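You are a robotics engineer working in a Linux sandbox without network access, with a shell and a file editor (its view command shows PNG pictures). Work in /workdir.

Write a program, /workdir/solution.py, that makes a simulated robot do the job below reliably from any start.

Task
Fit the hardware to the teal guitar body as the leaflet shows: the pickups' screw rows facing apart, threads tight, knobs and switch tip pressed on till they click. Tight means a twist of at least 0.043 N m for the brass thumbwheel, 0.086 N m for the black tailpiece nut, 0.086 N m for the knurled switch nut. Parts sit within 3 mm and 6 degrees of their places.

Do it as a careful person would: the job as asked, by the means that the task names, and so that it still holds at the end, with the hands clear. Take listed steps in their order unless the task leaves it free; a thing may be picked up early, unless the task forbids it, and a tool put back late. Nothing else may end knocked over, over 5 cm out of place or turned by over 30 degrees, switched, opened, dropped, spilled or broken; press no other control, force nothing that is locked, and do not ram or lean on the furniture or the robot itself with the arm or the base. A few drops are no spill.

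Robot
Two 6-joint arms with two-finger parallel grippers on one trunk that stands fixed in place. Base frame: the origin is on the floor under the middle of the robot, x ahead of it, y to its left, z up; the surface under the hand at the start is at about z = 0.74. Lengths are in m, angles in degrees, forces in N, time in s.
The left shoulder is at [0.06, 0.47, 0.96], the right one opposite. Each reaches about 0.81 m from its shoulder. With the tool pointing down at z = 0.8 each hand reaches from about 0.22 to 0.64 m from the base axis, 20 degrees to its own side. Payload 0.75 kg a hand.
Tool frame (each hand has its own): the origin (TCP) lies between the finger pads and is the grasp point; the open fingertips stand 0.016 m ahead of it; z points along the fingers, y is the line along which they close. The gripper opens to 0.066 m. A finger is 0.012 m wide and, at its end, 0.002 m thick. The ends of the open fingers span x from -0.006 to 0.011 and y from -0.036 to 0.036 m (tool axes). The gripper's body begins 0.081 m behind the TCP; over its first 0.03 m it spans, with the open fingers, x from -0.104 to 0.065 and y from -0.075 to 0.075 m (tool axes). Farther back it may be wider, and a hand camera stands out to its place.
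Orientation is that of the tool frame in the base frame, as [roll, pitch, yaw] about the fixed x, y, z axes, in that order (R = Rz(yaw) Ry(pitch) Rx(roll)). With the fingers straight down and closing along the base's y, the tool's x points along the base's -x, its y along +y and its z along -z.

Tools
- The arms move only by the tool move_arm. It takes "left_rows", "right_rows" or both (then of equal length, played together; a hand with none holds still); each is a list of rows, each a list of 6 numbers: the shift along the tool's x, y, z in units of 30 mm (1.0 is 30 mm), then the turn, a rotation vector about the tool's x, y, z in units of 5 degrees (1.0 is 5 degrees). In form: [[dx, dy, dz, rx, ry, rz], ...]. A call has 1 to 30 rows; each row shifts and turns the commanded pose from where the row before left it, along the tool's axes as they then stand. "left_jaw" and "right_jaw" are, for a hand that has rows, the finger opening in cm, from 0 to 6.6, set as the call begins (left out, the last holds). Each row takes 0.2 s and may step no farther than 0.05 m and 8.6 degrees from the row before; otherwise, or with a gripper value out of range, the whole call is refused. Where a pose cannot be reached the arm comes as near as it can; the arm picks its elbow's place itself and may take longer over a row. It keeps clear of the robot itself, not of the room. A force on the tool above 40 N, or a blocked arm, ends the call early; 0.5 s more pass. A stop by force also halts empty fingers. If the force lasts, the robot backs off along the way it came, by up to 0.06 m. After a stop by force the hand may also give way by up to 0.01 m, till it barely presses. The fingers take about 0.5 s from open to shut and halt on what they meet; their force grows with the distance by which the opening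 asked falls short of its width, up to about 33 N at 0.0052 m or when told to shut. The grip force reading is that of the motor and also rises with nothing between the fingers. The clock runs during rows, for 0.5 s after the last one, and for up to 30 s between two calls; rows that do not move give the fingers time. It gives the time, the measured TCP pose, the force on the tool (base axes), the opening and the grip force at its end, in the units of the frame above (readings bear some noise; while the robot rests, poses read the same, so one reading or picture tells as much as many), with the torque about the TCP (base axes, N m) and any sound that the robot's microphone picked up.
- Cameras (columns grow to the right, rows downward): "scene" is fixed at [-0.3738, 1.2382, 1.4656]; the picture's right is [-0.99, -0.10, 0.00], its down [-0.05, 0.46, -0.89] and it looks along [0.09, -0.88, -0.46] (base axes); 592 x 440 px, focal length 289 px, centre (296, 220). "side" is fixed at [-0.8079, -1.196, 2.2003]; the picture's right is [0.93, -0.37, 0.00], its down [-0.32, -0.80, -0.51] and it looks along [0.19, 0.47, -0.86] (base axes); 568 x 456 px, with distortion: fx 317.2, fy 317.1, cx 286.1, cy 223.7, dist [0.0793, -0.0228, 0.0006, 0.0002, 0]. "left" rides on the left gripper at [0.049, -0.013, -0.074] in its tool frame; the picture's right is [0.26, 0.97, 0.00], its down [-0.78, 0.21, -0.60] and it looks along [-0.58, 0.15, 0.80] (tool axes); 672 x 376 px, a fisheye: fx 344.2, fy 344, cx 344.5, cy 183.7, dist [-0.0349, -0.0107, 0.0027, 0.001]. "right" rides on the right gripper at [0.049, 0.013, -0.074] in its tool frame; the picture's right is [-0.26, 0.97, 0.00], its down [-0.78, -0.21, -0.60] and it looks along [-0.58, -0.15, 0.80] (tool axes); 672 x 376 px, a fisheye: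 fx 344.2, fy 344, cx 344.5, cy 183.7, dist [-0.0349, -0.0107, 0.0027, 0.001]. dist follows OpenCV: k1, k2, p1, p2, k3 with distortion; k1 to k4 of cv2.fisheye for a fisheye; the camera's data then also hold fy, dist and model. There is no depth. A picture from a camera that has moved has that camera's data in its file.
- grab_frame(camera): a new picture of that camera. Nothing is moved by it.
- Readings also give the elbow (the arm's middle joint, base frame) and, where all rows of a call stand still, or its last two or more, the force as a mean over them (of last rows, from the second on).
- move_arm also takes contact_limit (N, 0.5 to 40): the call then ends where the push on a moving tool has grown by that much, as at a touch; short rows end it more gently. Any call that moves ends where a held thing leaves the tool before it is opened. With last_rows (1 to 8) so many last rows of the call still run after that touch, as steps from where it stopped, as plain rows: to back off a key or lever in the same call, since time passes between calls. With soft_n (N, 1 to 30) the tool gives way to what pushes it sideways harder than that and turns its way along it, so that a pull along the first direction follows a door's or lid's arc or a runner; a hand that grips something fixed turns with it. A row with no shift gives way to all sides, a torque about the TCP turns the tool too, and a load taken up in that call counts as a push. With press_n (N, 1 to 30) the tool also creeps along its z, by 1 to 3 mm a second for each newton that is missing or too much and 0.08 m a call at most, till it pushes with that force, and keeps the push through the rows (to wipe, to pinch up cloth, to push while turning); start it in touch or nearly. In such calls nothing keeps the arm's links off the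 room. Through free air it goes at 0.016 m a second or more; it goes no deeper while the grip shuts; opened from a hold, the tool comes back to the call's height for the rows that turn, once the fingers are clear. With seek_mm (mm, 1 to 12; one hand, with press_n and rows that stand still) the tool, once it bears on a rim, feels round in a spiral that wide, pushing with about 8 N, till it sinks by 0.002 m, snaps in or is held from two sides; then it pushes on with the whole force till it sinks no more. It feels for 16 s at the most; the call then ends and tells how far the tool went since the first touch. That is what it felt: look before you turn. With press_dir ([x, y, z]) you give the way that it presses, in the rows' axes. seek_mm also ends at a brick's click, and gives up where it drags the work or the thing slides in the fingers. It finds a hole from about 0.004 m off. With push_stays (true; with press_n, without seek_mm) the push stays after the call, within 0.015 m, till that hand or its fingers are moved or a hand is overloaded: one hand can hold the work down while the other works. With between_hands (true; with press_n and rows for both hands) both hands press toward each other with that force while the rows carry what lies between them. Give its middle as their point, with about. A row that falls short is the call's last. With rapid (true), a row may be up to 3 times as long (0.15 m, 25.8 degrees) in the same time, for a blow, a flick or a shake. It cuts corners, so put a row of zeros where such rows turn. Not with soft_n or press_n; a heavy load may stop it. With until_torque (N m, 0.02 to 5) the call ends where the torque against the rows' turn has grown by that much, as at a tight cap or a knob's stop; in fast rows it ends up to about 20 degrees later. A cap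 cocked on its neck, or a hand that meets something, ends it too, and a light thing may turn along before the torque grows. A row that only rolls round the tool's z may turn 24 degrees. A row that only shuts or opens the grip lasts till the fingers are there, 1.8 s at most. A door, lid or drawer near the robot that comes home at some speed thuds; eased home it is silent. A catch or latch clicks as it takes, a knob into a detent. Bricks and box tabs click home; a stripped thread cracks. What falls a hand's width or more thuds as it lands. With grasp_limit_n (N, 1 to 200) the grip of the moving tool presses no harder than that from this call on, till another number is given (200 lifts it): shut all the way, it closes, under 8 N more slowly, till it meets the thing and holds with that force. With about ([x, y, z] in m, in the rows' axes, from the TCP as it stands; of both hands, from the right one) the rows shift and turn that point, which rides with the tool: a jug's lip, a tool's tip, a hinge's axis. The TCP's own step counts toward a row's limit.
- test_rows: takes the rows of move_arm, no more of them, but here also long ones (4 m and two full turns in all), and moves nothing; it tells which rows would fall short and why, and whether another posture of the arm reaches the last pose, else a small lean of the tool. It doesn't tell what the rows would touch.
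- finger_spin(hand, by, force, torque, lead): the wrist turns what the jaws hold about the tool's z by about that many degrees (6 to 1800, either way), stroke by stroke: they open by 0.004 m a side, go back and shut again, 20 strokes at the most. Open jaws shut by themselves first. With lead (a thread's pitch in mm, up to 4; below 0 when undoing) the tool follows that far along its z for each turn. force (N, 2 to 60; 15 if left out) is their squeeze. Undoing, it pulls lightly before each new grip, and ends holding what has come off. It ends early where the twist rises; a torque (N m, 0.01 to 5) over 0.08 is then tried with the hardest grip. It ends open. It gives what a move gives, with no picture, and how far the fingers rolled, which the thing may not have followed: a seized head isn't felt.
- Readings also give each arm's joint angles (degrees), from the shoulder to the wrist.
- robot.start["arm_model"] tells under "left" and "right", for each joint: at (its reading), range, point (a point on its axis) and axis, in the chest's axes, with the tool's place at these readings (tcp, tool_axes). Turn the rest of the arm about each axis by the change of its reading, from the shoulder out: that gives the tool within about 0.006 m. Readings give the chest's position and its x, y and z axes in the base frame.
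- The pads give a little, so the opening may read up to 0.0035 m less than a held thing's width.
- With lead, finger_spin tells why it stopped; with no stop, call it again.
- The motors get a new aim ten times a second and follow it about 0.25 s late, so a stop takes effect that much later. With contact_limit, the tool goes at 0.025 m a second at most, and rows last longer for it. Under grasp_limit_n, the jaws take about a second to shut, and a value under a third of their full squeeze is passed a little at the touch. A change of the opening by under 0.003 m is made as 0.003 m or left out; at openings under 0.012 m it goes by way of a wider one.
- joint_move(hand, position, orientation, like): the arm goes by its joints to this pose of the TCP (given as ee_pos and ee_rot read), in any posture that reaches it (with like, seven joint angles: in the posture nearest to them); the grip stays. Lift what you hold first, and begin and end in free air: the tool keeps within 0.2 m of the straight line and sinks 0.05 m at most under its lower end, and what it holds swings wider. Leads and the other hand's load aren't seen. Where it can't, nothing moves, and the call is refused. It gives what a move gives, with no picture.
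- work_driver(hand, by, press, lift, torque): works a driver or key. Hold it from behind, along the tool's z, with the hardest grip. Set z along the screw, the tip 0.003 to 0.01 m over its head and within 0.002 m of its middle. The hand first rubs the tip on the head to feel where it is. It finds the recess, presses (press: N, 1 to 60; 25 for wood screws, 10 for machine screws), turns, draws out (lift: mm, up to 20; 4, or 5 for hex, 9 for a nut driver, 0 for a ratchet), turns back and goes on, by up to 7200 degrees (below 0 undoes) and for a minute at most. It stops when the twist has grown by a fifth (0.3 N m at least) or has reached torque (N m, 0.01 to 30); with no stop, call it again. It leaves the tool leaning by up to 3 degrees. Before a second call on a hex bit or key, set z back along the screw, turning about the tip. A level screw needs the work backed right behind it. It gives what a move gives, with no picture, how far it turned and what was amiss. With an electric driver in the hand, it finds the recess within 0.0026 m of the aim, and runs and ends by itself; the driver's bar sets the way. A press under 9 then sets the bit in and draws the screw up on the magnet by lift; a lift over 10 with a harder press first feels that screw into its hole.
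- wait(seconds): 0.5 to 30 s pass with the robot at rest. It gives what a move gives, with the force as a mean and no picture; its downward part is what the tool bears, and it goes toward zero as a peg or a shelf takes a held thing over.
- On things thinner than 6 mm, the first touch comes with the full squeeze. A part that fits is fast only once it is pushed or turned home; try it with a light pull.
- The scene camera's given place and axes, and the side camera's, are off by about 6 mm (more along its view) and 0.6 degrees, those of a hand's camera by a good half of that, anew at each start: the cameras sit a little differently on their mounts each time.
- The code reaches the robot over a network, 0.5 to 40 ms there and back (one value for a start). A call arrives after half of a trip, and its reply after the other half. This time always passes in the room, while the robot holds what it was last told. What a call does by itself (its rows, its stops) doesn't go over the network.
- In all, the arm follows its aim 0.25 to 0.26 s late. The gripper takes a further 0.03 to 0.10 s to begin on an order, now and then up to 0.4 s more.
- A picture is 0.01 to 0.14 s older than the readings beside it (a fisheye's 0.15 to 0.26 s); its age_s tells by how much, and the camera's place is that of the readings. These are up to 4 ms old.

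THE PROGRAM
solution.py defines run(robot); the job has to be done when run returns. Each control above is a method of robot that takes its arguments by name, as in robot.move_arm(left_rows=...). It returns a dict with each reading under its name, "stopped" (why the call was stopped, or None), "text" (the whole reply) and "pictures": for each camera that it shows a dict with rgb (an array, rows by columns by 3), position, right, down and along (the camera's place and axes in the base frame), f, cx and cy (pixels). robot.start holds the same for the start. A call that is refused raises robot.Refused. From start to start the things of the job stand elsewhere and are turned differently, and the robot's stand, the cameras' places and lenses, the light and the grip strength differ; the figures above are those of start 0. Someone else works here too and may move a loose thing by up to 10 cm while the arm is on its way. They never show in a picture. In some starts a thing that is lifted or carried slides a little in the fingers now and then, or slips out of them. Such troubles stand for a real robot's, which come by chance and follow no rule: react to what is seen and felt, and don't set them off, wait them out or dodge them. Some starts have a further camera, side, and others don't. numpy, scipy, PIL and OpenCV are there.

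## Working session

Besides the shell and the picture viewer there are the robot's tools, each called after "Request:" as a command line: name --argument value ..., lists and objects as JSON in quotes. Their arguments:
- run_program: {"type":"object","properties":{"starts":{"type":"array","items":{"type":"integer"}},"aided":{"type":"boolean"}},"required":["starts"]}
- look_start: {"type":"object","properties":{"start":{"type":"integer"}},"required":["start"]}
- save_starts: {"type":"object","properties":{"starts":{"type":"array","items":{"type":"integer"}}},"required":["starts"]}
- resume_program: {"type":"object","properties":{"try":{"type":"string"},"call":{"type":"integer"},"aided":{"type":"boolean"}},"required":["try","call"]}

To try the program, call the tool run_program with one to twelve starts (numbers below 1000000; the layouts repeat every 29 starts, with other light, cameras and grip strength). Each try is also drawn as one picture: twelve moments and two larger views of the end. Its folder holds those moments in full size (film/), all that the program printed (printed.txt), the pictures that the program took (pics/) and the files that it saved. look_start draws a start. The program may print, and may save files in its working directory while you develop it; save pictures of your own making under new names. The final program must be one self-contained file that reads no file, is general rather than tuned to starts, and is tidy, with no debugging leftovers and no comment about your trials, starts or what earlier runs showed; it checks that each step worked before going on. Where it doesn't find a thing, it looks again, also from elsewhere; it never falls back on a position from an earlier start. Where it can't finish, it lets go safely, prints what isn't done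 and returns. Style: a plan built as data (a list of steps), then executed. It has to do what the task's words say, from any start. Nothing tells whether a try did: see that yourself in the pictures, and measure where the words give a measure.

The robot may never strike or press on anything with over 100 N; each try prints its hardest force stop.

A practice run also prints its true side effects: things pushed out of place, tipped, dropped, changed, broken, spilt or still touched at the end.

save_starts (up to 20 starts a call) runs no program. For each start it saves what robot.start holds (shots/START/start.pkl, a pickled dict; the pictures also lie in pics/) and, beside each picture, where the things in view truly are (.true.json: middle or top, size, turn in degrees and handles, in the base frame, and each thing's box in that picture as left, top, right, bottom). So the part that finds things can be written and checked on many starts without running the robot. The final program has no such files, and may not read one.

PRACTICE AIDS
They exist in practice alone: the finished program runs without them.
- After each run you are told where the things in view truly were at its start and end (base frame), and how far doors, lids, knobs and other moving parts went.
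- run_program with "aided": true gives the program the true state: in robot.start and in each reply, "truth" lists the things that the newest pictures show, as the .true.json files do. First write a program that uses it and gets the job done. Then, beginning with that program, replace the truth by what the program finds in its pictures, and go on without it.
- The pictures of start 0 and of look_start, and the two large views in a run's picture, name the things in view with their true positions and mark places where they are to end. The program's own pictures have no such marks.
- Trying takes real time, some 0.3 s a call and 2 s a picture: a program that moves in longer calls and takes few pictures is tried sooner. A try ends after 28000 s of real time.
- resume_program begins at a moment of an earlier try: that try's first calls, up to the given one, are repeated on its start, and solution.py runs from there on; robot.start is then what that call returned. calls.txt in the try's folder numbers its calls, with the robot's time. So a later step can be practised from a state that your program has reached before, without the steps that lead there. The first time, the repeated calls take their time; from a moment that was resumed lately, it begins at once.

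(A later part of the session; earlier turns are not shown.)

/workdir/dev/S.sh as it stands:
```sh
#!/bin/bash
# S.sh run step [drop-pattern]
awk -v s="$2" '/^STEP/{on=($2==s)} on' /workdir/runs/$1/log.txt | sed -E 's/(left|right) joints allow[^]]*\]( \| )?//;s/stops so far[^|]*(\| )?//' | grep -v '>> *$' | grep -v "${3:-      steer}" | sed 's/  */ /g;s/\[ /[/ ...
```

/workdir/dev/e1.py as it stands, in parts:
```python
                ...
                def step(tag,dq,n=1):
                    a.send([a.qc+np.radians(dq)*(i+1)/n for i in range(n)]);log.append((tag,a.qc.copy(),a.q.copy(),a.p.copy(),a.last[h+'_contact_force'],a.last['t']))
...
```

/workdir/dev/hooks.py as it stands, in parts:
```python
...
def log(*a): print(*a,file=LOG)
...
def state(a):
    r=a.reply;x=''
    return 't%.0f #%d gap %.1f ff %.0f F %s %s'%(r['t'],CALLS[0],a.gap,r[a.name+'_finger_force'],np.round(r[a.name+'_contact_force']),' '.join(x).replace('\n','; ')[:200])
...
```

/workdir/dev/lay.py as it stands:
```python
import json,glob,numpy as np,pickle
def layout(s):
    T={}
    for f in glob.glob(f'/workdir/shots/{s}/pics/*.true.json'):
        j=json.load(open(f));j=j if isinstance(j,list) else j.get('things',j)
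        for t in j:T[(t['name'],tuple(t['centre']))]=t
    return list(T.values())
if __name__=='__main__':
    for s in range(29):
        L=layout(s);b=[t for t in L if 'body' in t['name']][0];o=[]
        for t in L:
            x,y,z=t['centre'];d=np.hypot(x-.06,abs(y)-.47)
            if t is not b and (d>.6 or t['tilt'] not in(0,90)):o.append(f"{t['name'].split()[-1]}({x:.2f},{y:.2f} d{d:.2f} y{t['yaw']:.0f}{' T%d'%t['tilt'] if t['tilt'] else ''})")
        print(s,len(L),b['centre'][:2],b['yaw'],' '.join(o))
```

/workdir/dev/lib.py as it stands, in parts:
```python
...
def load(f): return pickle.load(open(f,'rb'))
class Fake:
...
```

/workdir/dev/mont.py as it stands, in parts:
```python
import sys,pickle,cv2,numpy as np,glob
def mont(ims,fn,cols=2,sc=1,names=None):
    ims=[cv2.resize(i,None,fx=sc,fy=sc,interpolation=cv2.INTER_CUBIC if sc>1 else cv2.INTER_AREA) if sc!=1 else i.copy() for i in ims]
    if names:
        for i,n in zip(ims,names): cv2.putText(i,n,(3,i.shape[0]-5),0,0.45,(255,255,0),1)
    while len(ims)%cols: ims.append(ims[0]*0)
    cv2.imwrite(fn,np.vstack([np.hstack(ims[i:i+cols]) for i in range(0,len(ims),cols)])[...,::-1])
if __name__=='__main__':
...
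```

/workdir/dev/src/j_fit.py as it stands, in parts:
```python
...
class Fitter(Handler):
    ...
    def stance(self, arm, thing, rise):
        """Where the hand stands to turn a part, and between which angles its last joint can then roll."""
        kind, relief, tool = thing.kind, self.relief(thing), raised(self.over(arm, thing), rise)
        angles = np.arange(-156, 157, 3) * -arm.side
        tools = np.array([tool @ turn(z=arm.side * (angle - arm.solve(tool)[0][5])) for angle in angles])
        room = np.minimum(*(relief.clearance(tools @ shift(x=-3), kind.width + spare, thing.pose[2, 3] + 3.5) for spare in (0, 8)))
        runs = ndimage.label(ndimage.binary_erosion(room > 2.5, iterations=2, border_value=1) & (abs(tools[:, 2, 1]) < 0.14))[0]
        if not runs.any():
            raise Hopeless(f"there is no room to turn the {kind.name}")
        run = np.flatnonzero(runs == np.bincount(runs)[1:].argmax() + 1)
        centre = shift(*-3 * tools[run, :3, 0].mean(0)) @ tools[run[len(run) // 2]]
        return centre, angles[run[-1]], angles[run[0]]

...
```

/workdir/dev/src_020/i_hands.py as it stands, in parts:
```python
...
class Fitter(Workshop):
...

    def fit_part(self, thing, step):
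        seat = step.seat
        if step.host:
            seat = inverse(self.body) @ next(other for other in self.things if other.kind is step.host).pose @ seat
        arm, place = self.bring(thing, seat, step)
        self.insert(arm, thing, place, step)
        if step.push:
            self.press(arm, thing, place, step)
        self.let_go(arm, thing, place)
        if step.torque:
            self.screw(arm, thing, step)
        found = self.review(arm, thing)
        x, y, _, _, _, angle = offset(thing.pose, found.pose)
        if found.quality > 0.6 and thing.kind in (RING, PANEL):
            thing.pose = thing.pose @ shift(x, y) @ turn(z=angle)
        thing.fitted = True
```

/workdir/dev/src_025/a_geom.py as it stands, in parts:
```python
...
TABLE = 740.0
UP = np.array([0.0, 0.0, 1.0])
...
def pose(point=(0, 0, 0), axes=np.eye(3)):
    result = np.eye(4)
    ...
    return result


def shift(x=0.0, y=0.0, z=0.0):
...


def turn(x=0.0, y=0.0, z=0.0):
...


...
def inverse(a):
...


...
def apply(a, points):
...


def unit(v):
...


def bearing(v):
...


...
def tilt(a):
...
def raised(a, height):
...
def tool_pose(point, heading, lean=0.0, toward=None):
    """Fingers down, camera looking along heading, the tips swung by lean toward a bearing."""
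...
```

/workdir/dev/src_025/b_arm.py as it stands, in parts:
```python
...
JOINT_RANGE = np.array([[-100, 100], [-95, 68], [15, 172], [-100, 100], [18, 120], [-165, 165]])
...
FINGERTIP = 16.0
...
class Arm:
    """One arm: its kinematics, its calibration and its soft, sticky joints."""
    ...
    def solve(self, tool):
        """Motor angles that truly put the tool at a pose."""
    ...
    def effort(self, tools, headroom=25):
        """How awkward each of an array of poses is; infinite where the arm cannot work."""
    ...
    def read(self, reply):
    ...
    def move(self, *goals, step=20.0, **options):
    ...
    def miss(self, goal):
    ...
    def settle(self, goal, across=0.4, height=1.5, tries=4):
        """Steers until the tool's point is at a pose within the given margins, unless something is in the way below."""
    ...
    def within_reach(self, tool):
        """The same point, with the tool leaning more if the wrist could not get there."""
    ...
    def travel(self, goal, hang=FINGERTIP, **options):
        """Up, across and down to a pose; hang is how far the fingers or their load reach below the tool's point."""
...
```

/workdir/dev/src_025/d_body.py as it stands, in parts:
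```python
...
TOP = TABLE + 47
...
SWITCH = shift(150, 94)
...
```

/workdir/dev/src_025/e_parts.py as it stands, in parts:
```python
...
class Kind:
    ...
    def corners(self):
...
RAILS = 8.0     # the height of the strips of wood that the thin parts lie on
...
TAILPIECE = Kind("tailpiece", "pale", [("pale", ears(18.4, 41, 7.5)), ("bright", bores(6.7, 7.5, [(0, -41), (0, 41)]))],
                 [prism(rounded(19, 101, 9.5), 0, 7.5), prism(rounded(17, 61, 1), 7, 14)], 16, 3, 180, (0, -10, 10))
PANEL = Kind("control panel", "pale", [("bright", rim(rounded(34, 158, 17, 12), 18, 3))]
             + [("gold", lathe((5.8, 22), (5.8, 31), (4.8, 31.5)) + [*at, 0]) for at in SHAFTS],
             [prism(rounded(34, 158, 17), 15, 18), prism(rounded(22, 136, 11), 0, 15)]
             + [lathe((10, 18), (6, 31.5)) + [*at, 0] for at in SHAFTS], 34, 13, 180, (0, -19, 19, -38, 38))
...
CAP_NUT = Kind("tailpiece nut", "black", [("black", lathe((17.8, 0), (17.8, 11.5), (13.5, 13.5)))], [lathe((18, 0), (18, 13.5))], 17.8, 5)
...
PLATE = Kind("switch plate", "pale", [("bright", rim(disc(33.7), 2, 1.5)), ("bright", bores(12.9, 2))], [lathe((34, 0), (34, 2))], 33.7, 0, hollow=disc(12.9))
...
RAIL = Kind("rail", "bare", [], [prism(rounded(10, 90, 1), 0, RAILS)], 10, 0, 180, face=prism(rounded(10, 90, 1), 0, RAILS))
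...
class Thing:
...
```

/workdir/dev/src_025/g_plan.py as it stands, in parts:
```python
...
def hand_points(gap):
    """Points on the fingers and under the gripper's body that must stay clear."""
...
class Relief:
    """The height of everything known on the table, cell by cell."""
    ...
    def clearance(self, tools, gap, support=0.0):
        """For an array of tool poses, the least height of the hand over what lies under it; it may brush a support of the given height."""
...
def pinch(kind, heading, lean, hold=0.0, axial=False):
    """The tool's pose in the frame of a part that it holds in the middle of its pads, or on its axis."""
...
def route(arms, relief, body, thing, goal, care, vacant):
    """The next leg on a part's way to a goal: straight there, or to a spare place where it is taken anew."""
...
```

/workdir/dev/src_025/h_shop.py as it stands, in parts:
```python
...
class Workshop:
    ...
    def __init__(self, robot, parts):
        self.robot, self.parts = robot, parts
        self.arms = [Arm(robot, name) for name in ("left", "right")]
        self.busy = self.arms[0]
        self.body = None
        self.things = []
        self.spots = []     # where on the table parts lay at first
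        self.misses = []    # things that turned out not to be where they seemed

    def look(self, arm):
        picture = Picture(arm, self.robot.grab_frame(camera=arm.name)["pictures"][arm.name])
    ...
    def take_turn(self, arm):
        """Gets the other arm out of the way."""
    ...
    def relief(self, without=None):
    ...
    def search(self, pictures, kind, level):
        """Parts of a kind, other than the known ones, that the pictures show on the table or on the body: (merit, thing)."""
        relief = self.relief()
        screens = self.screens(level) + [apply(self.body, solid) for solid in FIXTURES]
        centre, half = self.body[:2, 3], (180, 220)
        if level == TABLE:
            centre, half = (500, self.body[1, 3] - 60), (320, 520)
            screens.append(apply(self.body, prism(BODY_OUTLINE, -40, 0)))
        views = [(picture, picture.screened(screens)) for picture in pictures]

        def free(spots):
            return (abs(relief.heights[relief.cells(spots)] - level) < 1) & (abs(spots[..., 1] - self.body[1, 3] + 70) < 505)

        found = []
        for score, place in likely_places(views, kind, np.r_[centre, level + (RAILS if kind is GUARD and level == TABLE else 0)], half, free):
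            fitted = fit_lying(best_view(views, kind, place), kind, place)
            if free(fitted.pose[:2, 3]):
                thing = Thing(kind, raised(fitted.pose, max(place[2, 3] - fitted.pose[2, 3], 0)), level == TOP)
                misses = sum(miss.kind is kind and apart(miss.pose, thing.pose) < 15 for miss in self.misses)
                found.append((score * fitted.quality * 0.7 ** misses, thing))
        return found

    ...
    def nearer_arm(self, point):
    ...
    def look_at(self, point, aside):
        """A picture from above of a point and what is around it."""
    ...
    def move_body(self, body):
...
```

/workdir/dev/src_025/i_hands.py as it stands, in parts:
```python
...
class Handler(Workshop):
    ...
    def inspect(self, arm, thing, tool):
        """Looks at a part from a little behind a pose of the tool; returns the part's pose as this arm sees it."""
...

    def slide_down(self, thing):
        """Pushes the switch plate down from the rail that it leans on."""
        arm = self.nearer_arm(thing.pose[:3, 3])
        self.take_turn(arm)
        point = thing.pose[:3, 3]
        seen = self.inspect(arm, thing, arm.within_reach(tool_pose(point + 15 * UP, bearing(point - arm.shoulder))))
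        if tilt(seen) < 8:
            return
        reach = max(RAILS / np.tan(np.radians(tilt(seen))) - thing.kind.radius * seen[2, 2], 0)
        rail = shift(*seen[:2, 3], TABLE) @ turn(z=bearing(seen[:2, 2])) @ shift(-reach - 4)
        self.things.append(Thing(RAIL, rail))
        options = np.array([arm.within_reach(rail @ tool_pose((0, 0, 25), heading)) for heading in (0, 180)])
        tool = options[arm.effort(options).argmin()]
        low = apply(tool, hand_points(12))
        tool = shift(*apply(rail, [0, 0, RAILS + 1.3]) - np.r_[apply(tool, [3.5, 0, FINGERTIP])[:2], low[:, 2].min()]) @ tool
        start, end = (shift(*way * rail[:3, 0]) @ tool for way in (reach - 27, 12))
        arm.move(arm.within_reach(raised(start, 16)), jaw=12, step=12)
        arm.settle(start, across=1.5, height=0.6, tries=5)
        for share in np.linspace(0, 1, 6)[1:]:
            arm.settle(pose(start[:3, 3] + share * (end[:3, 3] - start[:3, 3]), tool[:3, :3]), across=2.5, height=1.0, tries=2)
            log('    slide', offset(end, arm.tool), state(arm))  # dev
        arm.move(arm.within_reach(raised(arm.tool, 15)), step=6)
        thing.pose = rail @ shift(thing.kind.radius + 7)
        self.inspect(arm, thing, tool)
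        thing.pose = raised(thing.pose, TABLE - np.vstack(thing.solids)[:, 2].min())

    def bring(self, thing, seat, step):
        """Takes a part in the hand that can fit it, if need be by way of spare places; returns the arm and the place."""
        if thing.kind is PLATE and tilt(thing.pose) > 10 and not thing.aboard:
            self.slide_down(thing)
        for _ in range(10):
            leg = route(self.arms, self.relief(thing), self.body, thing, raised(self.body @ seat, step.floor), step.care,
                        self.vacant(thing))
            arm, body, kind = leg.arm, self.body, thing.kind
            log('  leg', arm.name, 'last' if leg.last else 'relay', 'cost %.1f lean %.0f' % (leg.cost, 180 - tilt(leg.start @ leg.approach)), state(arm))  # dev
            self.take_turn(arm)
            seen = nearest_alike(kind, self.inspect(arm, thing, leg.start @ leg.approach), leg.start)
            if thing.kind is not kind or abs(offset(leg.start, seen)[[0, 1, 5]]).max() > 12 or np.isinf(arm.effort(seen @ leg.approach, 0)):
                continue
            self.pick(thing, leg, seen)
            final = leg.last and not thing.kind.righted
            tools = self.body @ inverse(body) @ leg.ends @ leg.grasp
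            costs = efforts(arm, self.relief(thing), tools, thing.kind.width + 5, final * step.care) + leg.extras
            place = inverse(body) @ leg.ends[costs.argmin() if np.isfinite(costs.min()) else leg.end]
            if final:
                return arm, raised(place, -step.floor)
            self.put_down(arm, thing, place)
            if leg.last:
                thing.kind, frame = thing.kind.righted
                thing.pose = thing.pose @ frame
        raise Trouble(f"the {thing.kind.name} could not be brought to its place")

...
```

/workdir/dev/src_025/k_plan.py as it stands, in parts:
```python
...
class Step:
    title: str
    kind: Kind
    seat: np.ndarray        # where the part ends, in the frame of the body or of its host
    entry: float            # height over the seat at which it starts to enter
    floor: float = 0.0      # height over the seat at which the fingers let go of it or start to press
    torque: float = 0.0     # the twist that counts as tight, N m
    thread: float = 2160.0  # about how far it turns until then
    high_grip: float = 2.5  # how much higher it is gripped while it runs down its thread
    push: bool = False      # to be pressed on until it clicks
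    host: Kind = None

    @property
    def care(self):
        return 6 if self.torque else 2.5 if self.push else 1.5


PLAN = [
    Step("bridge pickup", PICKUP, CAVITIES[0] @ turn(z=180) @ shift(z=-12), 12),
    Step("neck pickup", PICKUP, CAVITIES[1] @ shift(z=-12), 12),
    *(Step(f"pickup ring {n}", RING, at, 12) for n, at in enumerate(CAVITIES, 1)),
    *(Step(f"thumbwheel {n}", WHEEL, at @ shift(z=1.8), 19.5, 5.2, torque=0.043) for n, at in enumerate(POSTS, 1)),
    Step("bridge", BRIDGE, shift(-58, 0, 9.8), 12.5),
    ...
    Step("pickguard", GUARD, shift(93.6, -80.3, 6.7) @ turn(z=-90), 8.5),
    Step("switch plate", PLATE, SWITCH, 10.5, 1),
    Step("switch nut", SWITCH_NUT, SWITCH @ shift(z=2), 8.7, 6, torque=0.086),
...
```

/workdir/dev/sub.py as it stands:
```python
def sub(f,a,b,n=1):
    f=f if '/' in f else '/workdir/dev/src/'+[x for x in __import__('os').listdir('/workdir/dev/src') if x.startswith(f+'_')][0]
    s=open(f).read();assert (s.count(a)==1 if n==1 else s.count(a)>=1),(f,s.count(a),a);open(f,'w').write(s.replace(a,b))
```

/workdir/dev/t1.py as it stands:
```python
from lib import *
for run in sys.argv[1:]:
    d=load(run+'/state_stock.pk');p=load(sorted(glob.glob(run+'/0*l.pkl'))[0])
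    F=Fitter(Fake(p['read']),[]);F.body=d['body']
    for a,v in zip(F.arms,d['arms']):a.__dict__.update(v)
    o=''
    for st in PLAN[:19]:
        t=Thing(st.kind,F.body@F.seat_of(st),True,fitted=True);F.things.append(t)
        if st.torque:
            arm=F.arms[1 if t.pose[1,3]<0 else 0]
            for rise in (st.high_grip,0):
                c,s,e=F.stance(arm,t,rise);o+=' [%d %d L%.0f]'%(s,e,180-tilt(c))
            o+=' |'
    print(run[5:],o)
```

```bash
cd /workdir && PYTHONPATH=dev python3 - <<'E'
from sub import sub
sub('j','''        room = np.minimum(*(relief.clearance(tools @ shift(x=-3), kind.width + spare, thing.pose[2, 3] + 3.5) for spare in (0, 8)))
        runs = ndimage.label(ndimage.binary_erosion(room > 2.5, iterations=2''','''        margin = min(rise, 2.5)
        room = np.minimum(*(relief.clearance(tools @ shift(x=-3), kind.width + spare, thing.pose[2, 3] + 1 + margin) for spare in (0, 8)))
        runs = ndimage.label(ndimage.binary_erosion(room > margin, iterations=2''')
old=open('dev/src/i_hands.py').read()
a=old.index('    def slide_down');b=old.index('    def bring')
sub('i',old[a:b],'''    def shove(self, arm, start, way, lag):
        """Sets the nearly shut fingers down at a pose and draws them along a way, unless they fall behind by lag."""
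        arm.travel(arm.within_reach(raised(start, 20)), jaw=9)
        arm.settle(start, across=1.5, height=0.7, tries=5)
        for share in np.linspace(0, 1, int(np.linalg.norm(way) / 6) + 2)[1:]:
            goal = shift(*share * way) @ start
            arm.settle(goal, across=2.5, height=1.2, tries=2)
            log('    shove', -arm.miss(goal), state(arm))  # dev
            if np.hypot(*arm.miss(goal)[:2]) > lag:
                break
        arm.move(arm.within_reach(shift(*-4 * unit(way)) @ arm.tool), arm.within_reach(raised(arm.tool, 20)), step=6)

    def fingertip_at(self, arm, point, headings):
        """The easiest pose, of those with some headings, in which the ends of the fingers come down to a point."""
        options = np.array([arm.within_reach(tool_pose(point + FINGERTIP * UP, heading)) for heading in headings])
        tool = options[arm.effort(options).argmin()]
        return shift(*point - np.r_[apply(tool, [3.5, 0, FINGERTIP])[:2], apply(tool, hand_points(9))[:, 2].min()]) @ tool

    def ease_down(self, thing):
        """Where the switch plate leans steeply on a rail, pushes it down until the fingers can get at its middle."""
        arm = self.nearer_arm(thing.pose[:3, 3])
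        self.take_turn(arm)
        for height in (3.5, 1.5, None):
            point = thing.pose[:3, 3]
            seen = self.inspect(arm, thing, arm.within_reach(tool_pose(point + 15 * UP, bearing(point - arm.shoulder))))
            thing.pose = raised(thing.pose, TABLE - np.vstack(thing.solids)[:, 2].min())
            if tilt(seen) < 8:
                return
            downhill = bearing(seen[:2, 2])
            reach = max(RAILS / np.tan(np.radians(tilt(seen))) - thing.kind.radius * seen[2, 2], 0)
            rail = shift(*seen[:2, 3], TABLE) @ turn(z=downhill) @ shift(-reach - 4)
            if tilt(seen) < 19 or height is None:
                return self.things.append(Thing(RAIL, rail))
            start = apply(rail, [reach - 23, 0, RAILS + height + seen[2, 3] - thing.pose[2, 3]])
            self.shove(arm, self.fingertip_at(arm, start, (downhill, downhill + 180)), (23 - reach) * rail[:3, 0], 4)
            thing.pose = rail @ shift(14, 0, 5) @ turn(y=17)

    def draw_near(self, seat):
        """Swings the neck end of the body toward the robot, with the fingers in the neck pocket, until a seat is within easy reach."""
        arm, left = self.arms[1], 60 - self.drawn
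        way = min(1.07 * (np.hypot(*((self.body @ seat)[:3, 3] - arm.shoulder)[:2]) - 598), left)
        if way > 12:
            self.take_turn(arm)
            self.look_at(apply(self.body, [130, 0, 0]), 0)
            start = self.fingertip_at(arm, apply(self.body, [178, -14, -9]), [bearing(self.body[:2, 1])])
            self.drawn += way
            self.shove(arm, start, -(way + 10) * self.body[:3, 1], 7)
            angle = np.degrees((-24 - apply(inverse(self.body), arm.tool[:3, 3])[1]) / 273)
            self.move_body(self.body @ shift(-95) @ turn(z=-max(angle, 0)) @ shift(95))
            self.look_at(apply(self.body, [100, 0, 0]), 0)

''')
sub('i','''            self.slide_down(thing)''','''            self.ease_down(thing)''')
sub('h','''        self.misses = []    # things that turned out not to be where they seemed
''','''        self.misses = []    # things that turned out not to be where they seemed
        self.drawn = 0.0    # how far the body's neck end has been drawn toward the robot
''')
sub('k','''    host: Kind = None
''','''    host: Kind = None
    draw: bool = False      # the body is first swung nearer, if the seat is far
''')
sub('k','''Step("switch plate", PLATE, SWITCH, 10.5, 1)''','''Step("switch plate", PLATE, SWITCH, 10.5, 3, draw=True)''')
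sub('j','''    def fit_part(self, thing, step):
''','''    def fit_part(self, thing, step):
        if step.draw:
            self.draw_near(step.seat)
''')
sub('h','''centre, half = (500, self.body[1, 3] - 60), (320, 520)''','''centre, half = (530, self.body[1, 3] - 60), (350, 520)''')
E
python3 dev/t1.py runs/025_start77 runs/025_start65; cat dev/p3.py; dev/S.sh 025_start84 7 | head -20; ls runs/025_start84/*.fit | head
```

```text
025_start77  [39 -30 L14] [39 -30 L14] | [156 -156 L0] [156 -156 L0] | [60 -24 L6] [-114 -156 L6] | [156 -156 L0] [69 27 L0] | [-66 84 L6] [-66 84 L6] |
025_start65  [156 -156 L0] [156 -156 L0] | [156 -156 L0] [156 -156 L0] | [156 -156 L0] [48 15 L0] | [156 -156 L0] [57 15 L0] | [-18 21 L22] [-18 21 L22] |
from p1 import *
rng=np.random.default_rng(1)
for s in map(int,sys.argv[1:]):
  B,T0=world(s);T=[Thing(k,B@seat,True) for k,seat,lg,step in SEATS[:-1]];k,seat,lg,step=SEATS[-1];R=Relief(B,T)
  V=[np.r_[t.pose[:2,3],740] for t in T0 if t.kind.height>4];print(s)
  for n in range(8):
    while 1:
      p=shift(rng.uniform(280,740),rng.uniform(-500,B[1,3]-260),740)@turn(z=rng.uniform(0,360))
      if np.hypot(p[0,3]-60,p[1,3]+470)<720:break
    t=Thing(k,p);w='%s %d: '%(p[:2,3].round(),bearing(p[:2,0]))
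    try:
      for i in range(6):
        leg=route(A,R,B,t,raised(B@seat,lg),step.care,V);G=leg.start@leg.approach;e=leg.ends[leg.end];E=e@leg.grasp
        w+='%s%s%.0f>%.0f(%.0f) '%(leg.arm.name[0].upper(),'*'*(not np.allclose(leg.grasp,leg.approach)),180-tilt(G),(180-tilt(E))*np.sign(-E[2,0]),leg.cost);t.pose=e;t.aboard=True
        if leg.last and t.kind.righted:t.pose=e@t.kind.righted[1];t.kind=t.kind.righted[0]
        elif leg.last:break
    except Trouble:w+='FAIL'
    print('  ',w,flush=True)
STEP 7 tailpiece t115
 leg left relay cost 17.7 lean 48 t115 #73 gap 66.1 ff 0 F [-25. 6. -2.] 
 inspect p36 tailpiece [2.9 1.4 -0.6 0. 0. 3.2] 20/86
TROUBLE the tailpiece is not where it was t150 #75 gap 66.1 ff 0 F [-10. 2. 7.] 
 body [0. 0. 0. 0. 0. 0.] 0 0
 spot tailpiece 0.07 0.02 0.02
 body [0. 0. 0. 0. 0. 0.] 0 0
 spot tailpiece 0.05 0.03 0.02 0.01
 body [0. 0. 0. 0. 0. 0.] 0 0
 spot tailpiece 0.06 0.02 0.00
 body [-0.53 0.34 0.17 0.03 0.07 0.06] 169 174
 spot tailpiece 0.09B 0.07 0.07 0.06B 0.06 0.04
 body [0.92 0.81 -1.03 0.02 0.08 -0.13] 112 115
 spot tailpiece 0.11 0.09B 0.07 0.06 0.05 0.05B
 body [-0.91 -1.67 0.83 0.06 0.13 -0.01] 227 229
 spot tailpiece 0.17 0.06 0.06 0.05 0.05 0.04
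 body [0.77 0.84 -0.32 0.07 0.06 0.1] 215 218
 spot tailpiece 0.16 0.07 0.05 0.05 0.05 0.05
 spot control panel 0.84 0.14 0.12 0.08 0.06 0.05
 spot pickguard 0.61 0.33 0.20 0.20 0.20 0.19
runs/025_start84/036_ins.fit
runs/025_start84/095_ins.fit
runs/025_start84/096_in .fit
runs/025_start84/097_in .fit
runs/025_start84/098_ins.fit
runs/025_start84/099_in .fit
runs/025_start84/100_in .fit
runs/025_start84/102_rel.fit
runs/025_start84/104_rel.fit
runs/025_start84/106_rel.fit
```

```bash
cd /workdir && PYTHONPATH=dev python3 - <<'E'
from sub import sub
sub('g','''    ways = []
    for heading, lean, hold, (skew, roll) in itertools.product(
            (90, -90) if kind.period == 360 or kind.righted else (90,), sorted({*leans, *(-a for a in leans)}), kind.holds, askew):''','''    end = min(kind.corners[:, 1].max() - 11, 57)
    holds, ways = kind.holds + (-end, end) * (rough and kind.period == 180), []
    for heading, lean, hold, (skew, roll) in itertools.product(
            (90, -90) if kind.period == 360 or kind.righted else (90,), sorted({*leans, *(-a for a in leans)}), holds, askew):''')
E
cat dev/p1.py; cd dev; python3 - <<'E'
import glob,pickle
for f in sorted(glob.glob('/workdir/runs/025_start84/0[2-5]*.pkl')):
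    d=pickle.load(open(f,'rb'))
    print(f[-8:],[(t['centre'],t['yaw']) for t in d['truth'] or [] if t['name']=='chrome tailpiece'],end=' ')
E
```

```text
from lib import *
from lay import layout
import time
st=load('runs/010_start0/001l_cal.pkl')['read'];A=[Arm(Fake(st),h) for h in('left','right')]
K={'pickup':PICKUP,'ring':RING,'bridge':BRIDGE,'tailpiece':TAILPIECE,'panel':PANEL,'jack':JACK,'thumbwheel':WHEEL,'nut':CAP_NUT,'knob':KNOB,'pickguard':GUARD,'plate':PLATE,'tip':LYING_TIP}
def world(s):
    L=layout(s);b=[t for t in L if 'body' in t['name']][0];B=shift(b['centre'][0]*1000,b['centre'][1]*1000,TOP)@turn(z=b['yaw']);T=[]
    for t in L:
        k=SWITCH_NUT if 'switch nut' in t['name'] else K.get(t['name'].split()[-1])
        if k:T.append(Thing(k,shift(t['centre'][0]*1000,t['centre'][1]*1000,748 if k is GUARD else 740)@turn(z=t['yaw']-(90 if k in(PANEL,GUARD) else 0))))
    return B,T
PS=PLAN[11].seat
SEATS=[(LYING_TIP if x.kind is TIP else x.kind,PS@x.seat if x.host else x.seat,x.floor,x) for x in PLAN]
if __name__=='__main__':
  rng=np.random.default_rng(0)
  for s in map(int,sys.argv[1:]):
    B,T=world(s);F=Fitter(Fake(st));F.body=B;F.things=T;F.spots=[np.r_[t.pose[:2,3],740] for t in T if t.kind.height>4];o=[];t0=time.time()
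    for k,seat,lg,step in SEATS:
        c=[t for t in T if t.kind is k and not t.fitted]
        if not c:
            while True:
                p=shift(rng.uniform(280,740),rng.uniform(-500,B[1,3]-260),740)@turn(z=rng.uniform(0,360))
                if all(apart(p,t.pose)>t.kind.radius+30 for t in T) and np.hypot(p[0,3]-60,p[1,3]+470)<720:break
            c=[Thing(k,p)];T+=c
        t=c[0];w=k.name[:2]+k.name[-2:]+':'
        try:
          for i in range(5):
            R=Relief(B,[x for x in T if x is not t]);leg=route(A,R,B,t,raised(B@seat,lg),step.care,F.vacant(t));G=leg.start@leg.approach
            c=efforts(leg.arm,R,leg.ends@leg.grasp,k.width+5,(leg.last and not t.kind.righted)*step.care)+leg.extras;e=leg.ends[c.argmin()];E=e@leg.grasp
            w+='%s%s%.0f>%.0f '%(leg.arm.name[0].upper(),'*'*(not np.allclose(leg.grasp,leg.approach)),180-tilt(G),(180-tilt(E))*np.sign(-E[2,0]))
            t.pose=e;t.aboard=True
            if leg.last and t.kind.righted:t.pose=e@t.kind.righted[1];t.kind=t.kind.righted[0]
            elif leg.last:break
        except Trouble as e:w+='FAIL '
        t.pose=B@seat;t.fitted=True
        if step.torque:
            try:c_,a_,b_=F.strokes(leg.arm,t);w+='[%d L%.0f]'%(abs(a_-b_),180-tilt(c_))
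            except Trouble:w+='[NONE]'
        o.append(w)
    print(s,'%.0fs'%(time.time()-t0),*o,flush=True)
020r.pkl [([0.777, 0.405, 0.747], 71.0)] 021r.pkl [([0.777, 0.405, 0.747], 71.0)] 022r.pkl [([0.777, 0.405, 0.747], 71.0)] 023r.pkl [([0.777, 0.405, 0.747], 71.0)] 024r.pkl [([0.777, 0.405, 0.747], 71.0)] 025r.pkl [([0.777, 0.405, 0.747], 71.0)] 026r.pkl [([0.777, 0.405, 0.747], 71.0)] 027r.pkl [([0.777, 0.405, 0.747], 71.0)] 028r.pkl [([0.777, 0.405, 0.747], 71.0)] 029l.pkl [([0.777, 0.405, 0.747], 71.0)] 030l.pkl [([0.777, 0.405, 0.747], 71.0)] 031l.pkl [([0.777, 0.405, 0.747], 71.0)] 032l.pkl [([0.777, 0.405, 0.747], 71.0)] 033l.pkl [([0.777, 0.405, 0.747], 71.0)] 034l.pkl [([0.777, 0.405, 0.747], 71.0)] 035l.pkl [([0.777, 0.405, 0.747], 71.0)] 036l.pkl [([0.837, 0.385, 0.747], 71.0)] 037l.pkl [([0.837, 0.385, 0.747], 71.0)] 038l.pkl [([0.837, 0.385, 0.747], 71.0)] 039l.pkl [([0.837, 0.385, 0.747], 71.0)] 040l.pkl [([0.837, 0.385, 0.747], 71.0)] 041l.pkl [([0.837, 0.385, 0.747], 71.0)] 042l.pkl [([0.837, 0.385, 0.747], 71.0)] 043l.pkl [([0.837, 0.385, 0.747], 71.0)] 044r.pkl [([0.837, 0.385, 0.747], 71.0)] 045r.pkl [([0.837, 0.385, 0.747], 71.0)] 046r.pkl [([0.837, 0.385, 0.747], 71.0)] 047r.pkl [([0.837, 0.385, 0.747], 71.0)] 048r.pkl [([0.837, 0.385, 0.747], 71.0)] 049r.pkl [([0.837, 0.385, 0.747], 71.0)] 050r.pkl [([0.837, 0.385, 0.747], 71.0)] 051r.pkl [([0.837, 0.385, 0.747], 71.0)] 052r.pkl [([0.837, 0.385, 0.747], 71.0)] 053r.pkl [([0.837, 0.385, 0.747], 71.0)] 054l.pkl [([0.837, 0.385, 0.747], 71.0)] 055l.pkl [([0.837, 0.385, 0.747], 71.0)] 056l.pkl [([0.837, 0.385, 0.747], 71.0)] 057l.pkl [([0.837, 0.385, 0.747], 71.0)] 058l.pkl [([0.837, 0.385, 0.747], 71.0)] 059l.pkl [([0.837, 0.385, 0.747], 71.0)] 
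```

```bash
cd /workdir && cat > dev/p4.py <<'E'
from lib import *
import time
st=load('/workdir/runs/010_start0/001l_cal.pkl')['read'];A=[Arm(Fake(st),h) for h in('left','right')]
B=shift(447,27,TOP)@turn(z=-90)
def seat_of(step): return (PLAN[11].seat if step.host is PANEL else PLAN[18].seat if step.host else np.eye(4))@step.seat
def trial(i,kind,p,aboard=False,V=()):
    step=PLAN[i];T=[Thing(x.kind,B@seat_of(x),True) for x in PLAN[:i]];R=Relief(B,T);t=Thing(kind,p,aboard);w='';t0=time.time()
    try:
        for n in range(7):
            leg=route(A,R,B,t,raised(B@seat_of(step),step.floor),step.care,list(V));G=leg.start@leg.approach;e=leg.ends[leg.end];E=e@leg.grasp
            w+='%s%s%.0f>%.0f(%.0f) '%(leg.arm.name[0].upper(),'*'*(not np.allclose(leg.grasp,leg.approach)),180-tilt(G),(180-tilt(E))*np.sign(-E[2,0]),leg.cost);t.pose=e;t.aboard=e[2,3]>770
            if leg.last and t.kind.righted:t.pose=e@t.kind.righted[1];t.kind=t.kind.righted[0]
            elif leg.last:break
    except Trouble:w+='FAIL'
    return w+' %.0fs'%(time.time()-t0)
if __name__=='__main__':
    print(trial(7,TAILPIECE,shift(837,385,740)@turn(z=71)))
    for yaw in (0,30,60):print(yaw,trial(7,TAILPIECE,shift(810,385,740)@turn(z=yaw)))
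    for x in (790,800,810,820):print(x,trial(8,CAP_NUT,shift(x,-420,740)))
E
python3 dev/p4.py
```

```text
FAIL 2s
0 FAIL 1s
30 FAIL 1s
60 L*42>-42(19) L0>0(0)  1s
790 FAIL 3s
800 FAIL 3s
810 FAIL 3s
820 FAIL 3s
```

```bash
cd /workdir/dev && python3 - <<'E'
from p4 import *
arm=A[1]
for lean in (35,41,48,51):
  for x in (770,780,790,800,810):
    p=shift(x,-420,740);G=p@turn(z=bearing(p[:3,3]-arm.shoulder)-90)@pinch(CAP_NUT,90,lean)
    q,sp=arm.solve(G);print(lean,x,q.round(),sp.round(),arm.effort(G),Relief(B,[]).clearance(G,26).round(1))
print(JOINT_RANGE, [ (j['range']) for j in load('/workdir/shots/0/start.pkl')['arm_model']['right']['joints']] if 'joints' in load('/workdir/shots/0/start.pkl')['arm_model']['right'] else load('/workdir/shots/0/start.pkl')['arm_model']['right'])
E
```

```text
35 770 [ 4. 71. 33. -0. 41.  0.] 595.0 inf 5.0
35 780 [ 4. 79. 17.  0. 49. -0.] 605.0 inf 5.0
35 790 [ 4. 81. 13.  0. 51. -0.] 615.0 inf 5.0
35 800 [ 4. 81. 13. -0. 51.  0.] 625.0 inf 5.0
35 810 [ 4. 81. 13.  0. 51. -0.] 635.0 inf 5.0
41 770 [ 4. 66. 46. -0. 27.  0.] 579.0 4.67097285530784 5.0
41 780 [ 4. 70. 39. -0. 31.  0.] 589.0 inf 5.0
41 790 [ 4. 74. 29. -0. 36.  0.] 599.0 inf 5.0
41 800 [ 4. 82. 13. -0. 44.  0.] 609.0 inf 5.0
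41 810 [ 4. 82. 13.  0. 44. -0.] 618.0 inf 5.0
48 770 [ 4. 64. 55. -0. 13.  0.] 562.0 inf 5.0
48 780 [ 4. 66. 50.  0. 16. -0.] 572.0 inf 5.0
48 790 [ 4. 69. 44. -0. 19.  0.] 582.0 inf 5.0
48 800 [ 4. 73. 36. -0. 23.  0.] 592.0 inf 5.0
48 810 [ 4. 78. 25. -0. 29.  0.] 602.0 inf 5.0
51 770 [ 4. 63. 58. -0.  8.  0.] 556.0 inf 5.0
51 780 [ 4. 65. 53.  0. 10. -0.] 566.0 inf 5.0
51 790 [ 4. 68. 48. -0. 13. -0.] 576.0 inf 5.0
51 800 [ 4. 71. 41. -0. 17.  0.] 585.0 inf 5.0
51 810 [ 4. 75. 33. -0. 21.  0.] 595.0 inf 5.0
[[-100  100]
 [ -95   68]
 [  15  172]
 [-100  100]
 [  18  120]
 [-165  165]] {'at': [40.17, 6.4, 0.0, 93.86, 0.05, 80.42, 40.02], 'range': [[-175.0, 175.0], [-104.0, 70.0], [0.0, 0.0], [2.0, 178.0], [-175.0, 175.0], [-105.0, 126.0], [-175.0, 175.0]], 'point': [[0.06, -0.47, -0.0481], [0.06, -0.47, 0.0], [0.06, -0.47, 0.0], [0.1308, -0.4102, 0.2915], [0.2812, -0.2833, 0.2559], [0.3564, -0.2198, 0.238], [0.3554, -0.2206, 0.1333]], 'axis': [[0.0, 0.0, 1.0], [-0.645, 0.7642, 0.0], [0.0, 0.0, 0.0], [-0.645, 0.7642, 0.0], [0.752, 0.6347, -0.1781], [-0.6449, 0.7643, 0.0009], [-0.0097, -0.007, -0.9999]], 'slides': [False, False, False, False, False, False, False], 'tcp': [0.3545, -0.2213, 0.0383], 'tool_axes': [[-1.0, -0.0016, 0.0089], [-0.0017, 1.0, -0.007], [-0.0089, -0.007, -0.9999]]}
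```

```bash
cd /workdir && grep -n "left the tool\|thud" runs/01[6-9]*/log.txt runs/02[0-5]*/log.txt | grep -v "TROUBLE" | sed 's/runs.//;s/  */ /g' | cut -c1-150 | head -70; for s in 60 62 64; do echo == $s; grep -E "DROP|dropped|FAILED|  pic" runs/025_start$s/log.txt | cut -c1-150 | awk '/pic/{n++; if(n%6==1||n%6==4)print;next}{print}'; done
```

```text
016_start0/log.txt:48: turned [-9.4 -5.16 1.52] [ 0.1 1.2 0.09 -0.09 0.31 -0. ] -12.8 t280 gap 0.0 ff 19 F [-1.8, 2.4, 0.0] n row 13 (left hand): the 
020_start0/log.txt:293: #203 >> left joints allow a turn about the tool's z of: [140.0, -200.0] | stopped in row 14 (left hand): the held thing left t
020_start1/log.txt:564: #350 >> left joints allow a turn about the tool's z of: [20.0, -320.0] | stopped in row 8 (left hand): the held thing left the
020_start1/log.txt:565: #351 >> left joints allow a turn about the tool's z of: [20.0, -320.0] | stopped in row 1 (left hand): the held thing left the
020_start3/log.txt:100: #90 >> right joints allow a turn about the tool's z of: [170.0, -170.0] | the right tool went since the first touch: [-0.0039,
023_start7/log.txt:42: #86 >> heard: thud | stopped in row 16 (right hand): the held thing left the tool; the commanded pose is now the measured one
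024_start29/log.txt:164: #206 >> stopped in row 12 (left hand): the held thing left the tool; the commanded pose is now the measured one
024_start32/log.txt:482: #571 >> stopped in row 4 (left hand): the held thing left the tool; the commanded pose is now the measured one
024_start32/log.txt:499: #590 >> stopped in row 5 (left hand): the held thing left the tool; the commanded pose is now the measured one
024_start32/log.txt:1107: #1750 >> stopped in row 9 (right hand): the held thing left the tool; the commanded pose is now the measured one
024_start36/log.txt:547: #686 >> stopped in row 5 (left hand): the held thing left the tool; the commanded pose is now the measured one
024_start36/log.txt:559: #700 >> stopped in row 5 (left hand): the held thing left the tool; the commanded pose is now the measured one
024_start36/log.txt:577: #721 >> stopped in row 5 (left hand): the held thing left the tool; the commanded pose is now the measured one
024_start36/log.txt:589: #735 >> stopped in row 5 (left hand): the held thing left the tool; the commanded pose is now the measured one
024_start47/log.txt:877: #1616 >> stopped in row 8 (left hand): the held thing left the tool; the commanded pose is now the measured one
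024_start48/log.txt:755: #895 >> stopped in row 5 (left hand): the held thing left the tool; the commanded pose is now the measured one
024_start48/log.txt:803: #953 >> stopped in row 5 (left hand): the held thing left the tool; the commanded pose is now the measured one
024_start48/log.txt:847: #1005 >> stopped in row 6 (left hand): the held thing left the tool; the commanded pose is now the measured one
024_start48/log.txt:868: #1029 >> stopped in row 5 (left hand): the held thing left the tool; the commanded pose is now the measured one
024_start48/log.txt:925: #1088 >> stopped in row 6 (right hand): the held thing left the tool; the commanded pose is now the measured one
024_start55/log.txt:401: #504 >> stopped in row 4 (left hand): the held thing left the tool; the commanded pose is now the measured one
024_start55/log.txt:423: #528 >> stopped in row 6 (left hand): the held thing left the tool; the commanded pose is now the measured one
025_start62/log.txt:90: #128 >> heard: thud
025_start62/log.txt:108: #152 >> heard: thud, thud
025_start64/log.txt:159: #228 >> stopped in row 10 (left hand): the held thing left the tool; the commanded pose is now the measured one
025_start64/log.txt:169:<run_path>.Trouble: the left arm was stopped on its way: stopped in row 10 (left hand): the held thing left the tool; the comm
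025_start77/log.txt:114: #163 >> stopped in row 8 (left hand): the held thing left the tool; the commanded pose is now the measured one
025_start77/log.txt:248: #350 >> stopped in row 3 (left hand): the held thing left the tool; the commanded pose is now the measured one
025_start84/log.txt:155: #275 >> stopped in row 12 (left hand): the held thing left the tool; the commanded pose is now the measured one
025_start84/log.txt:171: #298 >> stopped in row 7 (left hand): the held thing left the tool; the commanded pose is now the measured one
025_start84/log.txt:183: #314 >> stopped in row 9 (left hand): the held thing left the tool; the commanded pose is now the measured one
025_start84/log.txt:189: #323 >> stopped in row 8 (left hand): the held thing left the tool; the commanded pose is now the measured one
025_start84/log.txt:199: #337 >> stopped in row 7 (left hand): the held thing left the tool; the commanded pose is now the measured one
025_start84/log.txt:207: #348 >> stopped in row 7 (left hand): the held thing left the tool; the commanded pose is now the measured one
025_start84/log.txt:218: #363 >> stopped in row 9 (left hand): the held thing left the tool; the commanded pose is now the measured one
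025_start84/log.txt:224: #372 >> stopped in row 7 (left hand): the held thing left the tool; the commanded pose is now the measured one
025_start84/log.txt:240: #395 >> stopped in row 7 (left hand): the held thing left the tool; the commanded pose is now the measured one
025_start84/log.txt:256: #418 >> stopped in row 9 (left hand): the held thing left the tool; the commanded pose is now the measured one
025_start84/log.txt:268: #434 >> stopped in row 9 (left hand): the held thing left the tool; the commanded pose is now the measured one
025_start84/log.txt:273: #442 >> stopped in row 7 (left hand): the held thing left the tool; the commanded pose is now the measured one
025_start84/log.txt:286: #459 >> stopped in row 10 (left hand): the held thing left the tool; the commanded pose is now the measured one
025_start84/log.txt:292: #468 >> stopped in row 9 (left hand): the held thing left the tool; the commanded pose is now the measured one
025_start84/log.txt:310: #493 >> stopped in row 9 (left hand): the held thing left the tool; the commanded pose is now the measured one
025_start84/log.txt:321: #504 >> stopped in row 9 (left hand): the held thing left the tool; the commanded pose is now the measured one
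025_start84/log.txt:326: #512 >> stopped in row 7 (left hand): the held thing left the tool; the commanded pose is now the measured one
025_start84/log.txt:419: #644 >> stopped in row 13 (left hand): the held thing left the tool; the commanded pose is now the measured one
025_start84/log.txt:429: #658 >> stopped in row 8 (left hand): the held thing left the tool; the commanded pose is now the measured one
025_start84/log.txt:448: #684 >> stopped in row 8 (left hand): the held thing left the tool; the commanded pose is now the measured one
025_start84/log.txt:454: #693 >> stopped in row 11 (left hand): the held thing left the tool; the commanded pose is now the measured one
025_start84/log.txt:466: #709 >> stopped in row 10 (left hand): the held thing left the tool; the commanded pose is now the measured one
025_start84/log.txt:479: #727 >> stopped in row 11 (left hand): the held thing left the tool; the commanded pose is now the measured one
025_start84/log.txt:488: #740 >> stopped in row 10 (left hand): the held thing left the tool; the commanded pose is now the measured one
025_start84/log.txt:496: #751 >> stopped in row 8 (left hand): the held thing left the tool; the commanded pose is now the measured one
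025_start84/log.txt:509: #768 >> stopped in row 9 (left hand): the held thing left the tool; the commanded pose is now the measured one
025_start84/log.txt:518: #781 >> stopped in row 7 (left hand): the held thing left the tool; the commanded pose is now the measured one
025_start84/log.txt:529: #796 >> stopped in row 8 (left hand): the held thing left the tool; the commanded pose is now the measured one
025_start84/log.txt:548: #825 >> stopped in row 9 (left hand): the held thing left the tool; the commanded pose is now the measured one
025_start84/log.txt:558: #839 >> stopped in row 8 (left hand): the held thing left the tool; the commanded pose is now the measured one
025_start84/log.txt:565: #850 >> stopped in row 12 (left hand): the held thing left the tool; the commanded pose is now the measured one
== 60
DROP (12, 50, 'y')
  dropped knob t174 #92 gap 65.9 ff 0 F [-8. -0.  2.] 
   pic 39 []
   pic 42 [([0.388, -0.494, 0.749], 90, -37.0)]
DROP (13, 50, 'x')
  dropped knob t214 #114 gap 65.9 ff 0 F [-6.  3.  4.] 
   pic 47 []
   pic 50 []
DROP (14, 40, 'y')
  dropped knob t253 #134 gap 65.9 ff 0 F [ 0. -0.  4.] 
   pic 55 [([0.775, -0.449, 0.749], 90, -85.0)]
   pic 58 [([0.775, -0.449, 0.749], 90, -85.0)]
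DROP (8, 50, 'y')
  dropped tailpiece nut t292 #155 gap 65.9 ff 0 F [-10.   2.   4.] 
   pic 63 [([0.766, -0.467, 0.749], 87, 109.0)]
   pic 66 [([0.766, -0.467, 0.749], 87, 109.0)]
DROP (9, 50, 'x')
  dropped tailpiece nut t336 #176 gap 65.5 ff 0 F [-9. -2.  5.] 
   pic 71 [([0.766, -0.467, 0.749], 87, 109.0), ([0.704, -0.487, 0.749], 87, 62.0)]
   pic 74 [([0.766, -0.467, 0.749], 87, 109.0), ([0.704, -0.487, 0.749], 87, 62.0)]
DROP (10, 40, 'y')
  dropped output jack t381 #201 gap 66.1 ff 0 F [-1. -1.  4.] 
   pic 79 [([0.338, -0.533, 0.753], 180, -113.0)]
   pic 82 [([0.338, -0.533, 0.753], 180, -113.0)]
DROP (11, 30, 'x')
  dropped control panel t427 #224 gap 65.7 ff 0 F [ 0. -1.  3.] 
   pic 86 []
   pic 89 []
DROP (6, 45, 'x')
  dropped bridge t471 #244 gap 66.1 ff 0 F [-1. -1.  4.] 
   pic 93 []
   pic 96 []
DROP (7, 50, 'x')
  dropped tailpiece t514 #265 gap 66.1 ff 0 F [ 3. -1. -0.] 
   pic 100 []
   pic 103 []
DROP (4, 50, 'y')
FAILED (4, 50, 'y') Traceback (most recent call last):
DROP (0, 50, 'x')
   pic 108 []
   pic 111 []
== 62
DROP (12, 50, 'x')
  dropped knob t166 #85 gap 66.0 ff 0 F [-0. -1.  3.] 
   pic 38 [([0.3, -0.23, 0.749], 90, -95.0)]
   pic 41 [([0.3, -0.23, 0.749], 90, -95.0)]
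DROP (13, 35, 'x')
FAILED (13, 35, 'x') Traceback (most recent call last):
DROP (14, 50, 'y')
FAILED (14, 50, 'y') Traceback (most recent call last):
DROP (8, 50, 'x')
  dropped tailpiece nut t236 #128 gap 66.0 ff 0 F [-6. -5.  3.] 
   pic 50 []
   pic 53 []
DROP (9, 40, 'y')
  dropped tailpiece nut t279 #152 gap 65.8 ff 0 F [5. 1. 6.] 
   pic 58 []
   pic 61 []
DROP (10, 25, 'x')
  dropped output jack t325 #178 gap 66.0 ff 0 F [ 3. -2.  2.] 
   pic 66 [([0.272, -0.353, 0.752], 65, -173.0)]
   pic 69 [([0.272, -0.353, 0.752], 65, -173.0)]
DROP (11, 20, 'x')
  dropped control panel t370 #200 gap 65.8 ff 0 F [0. 3. 7.] 
   pic 73 []
   pic 76 []
DROP (6, 30, 'x')
  dropped bridge t412 #222 gap 66.0 ff 0 F [-4. -1. -1.] 
   pic 80 [([0.579, 0.271, 0.748], 90, 32.0)]
   pic 83 [([0.579, 0.271, 0.748], 90, 32.0)]
DROP (7, 40, 'x')
  dropped tailpiece t461 #246 gap 65.8 ff 0 F [ 1. -0.  0.] 
   pic 87 []
   pic 90 []
DROP (4, 50, 'x')
  dropped thumbwheel t506 #269 gap 65.5 ff 0 F [-6. -6.  4.] 
   pic 95 [([0.343, -0.312, 0.744], 180, 172.0)]
   pic 98 [([0.343, -0.312, 0.744], 180, 172.0)]
DROP (18, 50, 'x')
  dropped switch nut t546 #291 gap 65.5 ff 0 F [-4. -1.  3.] 
   pic 103 []
   pic 106 []
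== 64
DROP (12, 50, 'y')
  dropped knob t168 #86 gap 65.8 ff 0 F [-6.  0.  4.] 
   pic 38 [([0.56, -0.443, 0.749], 87, -95.0)]
   pic 41 [([0.56, -0.443, 0.749], 87, -95.0)]
DROP (13, 50, 'x')
  dropped knob t212 #108 gap 65.5 ff 0 F [-10.  -3.   3.] 
   pic 46 [([0.56, -0.443, 0.749], 87, -95.0)]
   pic 49 [([0.56, -0.443, 0.749], 87, -95.0)]
DROP (14, 40, 'y')
  dropped knob t254 #128 gap 65.9 ff 0 F [ 5. -1.  3.] 
   pic 54 [([0.56, -0.443, 0.749], 87, -95.0), ([0.648, -0.454, 0.749], 90, 164.0)]
   pic 57 [([0.56, -0.443, 0.749], 87, -95.0), ([0.648, -0.454, 0.749], 90, 164.0)]
DROP (8, 50, 'y')
FAILED (8, 50, 'y') Traceback (most recent call last):
DROP (9, 50, 'x')
FAILED (9, 50, 'x') Traceback (most recent call last):
DROP (10, 40, 'y')
  dropped output jack t316 #164 gap 66.0 ff 0 F [-4. -2.  4.] 
   pic 64 [([0.334, -0.277, 0.754], 135, 91.0)]
   pic 67 [([0.334, -0.277, 0.754], 135, 91.0)]
DROP (11, 30, 'x')
  dropped control panel t359 #186 gap 65.8 ff 0 F [-0. -2.  4.] 
   pic 71 []
   pic 74 []
DROP (6, 45, 'x')
  dropped bridge t403 #207 gap 66.0 ff 0 F [ 4. -1.  3.] 
   pic 78 [([0.661, 0.357, 0.747], 180, -161.0)]
   pic 81 [([0.661, 0.357, 0.747], 180, -161.0)]
DROP (7, 50, 'x')
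FAILED (7, 50, 'x') Traceback (most recent call last):
DROP (4, 50, 'y')
  dropped thumbwheel t466 #245 gap 65.9 ff 0 F [-4.  0.  3.] 
   pic 87 [([0.241, -0.427, 0.744], 180, -129.0)]
   pic 90 [([0.241, -0.427, 0.744], 180, -129.0)]
DROP (0, 50, 'x')
  dropped pickup t508 #268 gap 66.0 ff 0 F [-4.  7.  4.] 
   pic 96 [([0.307, 0.334, 0.759], 90, -8.0)]
   pic 99 [([0.307, 0.334, 0.759], 90, -8.0)]
```

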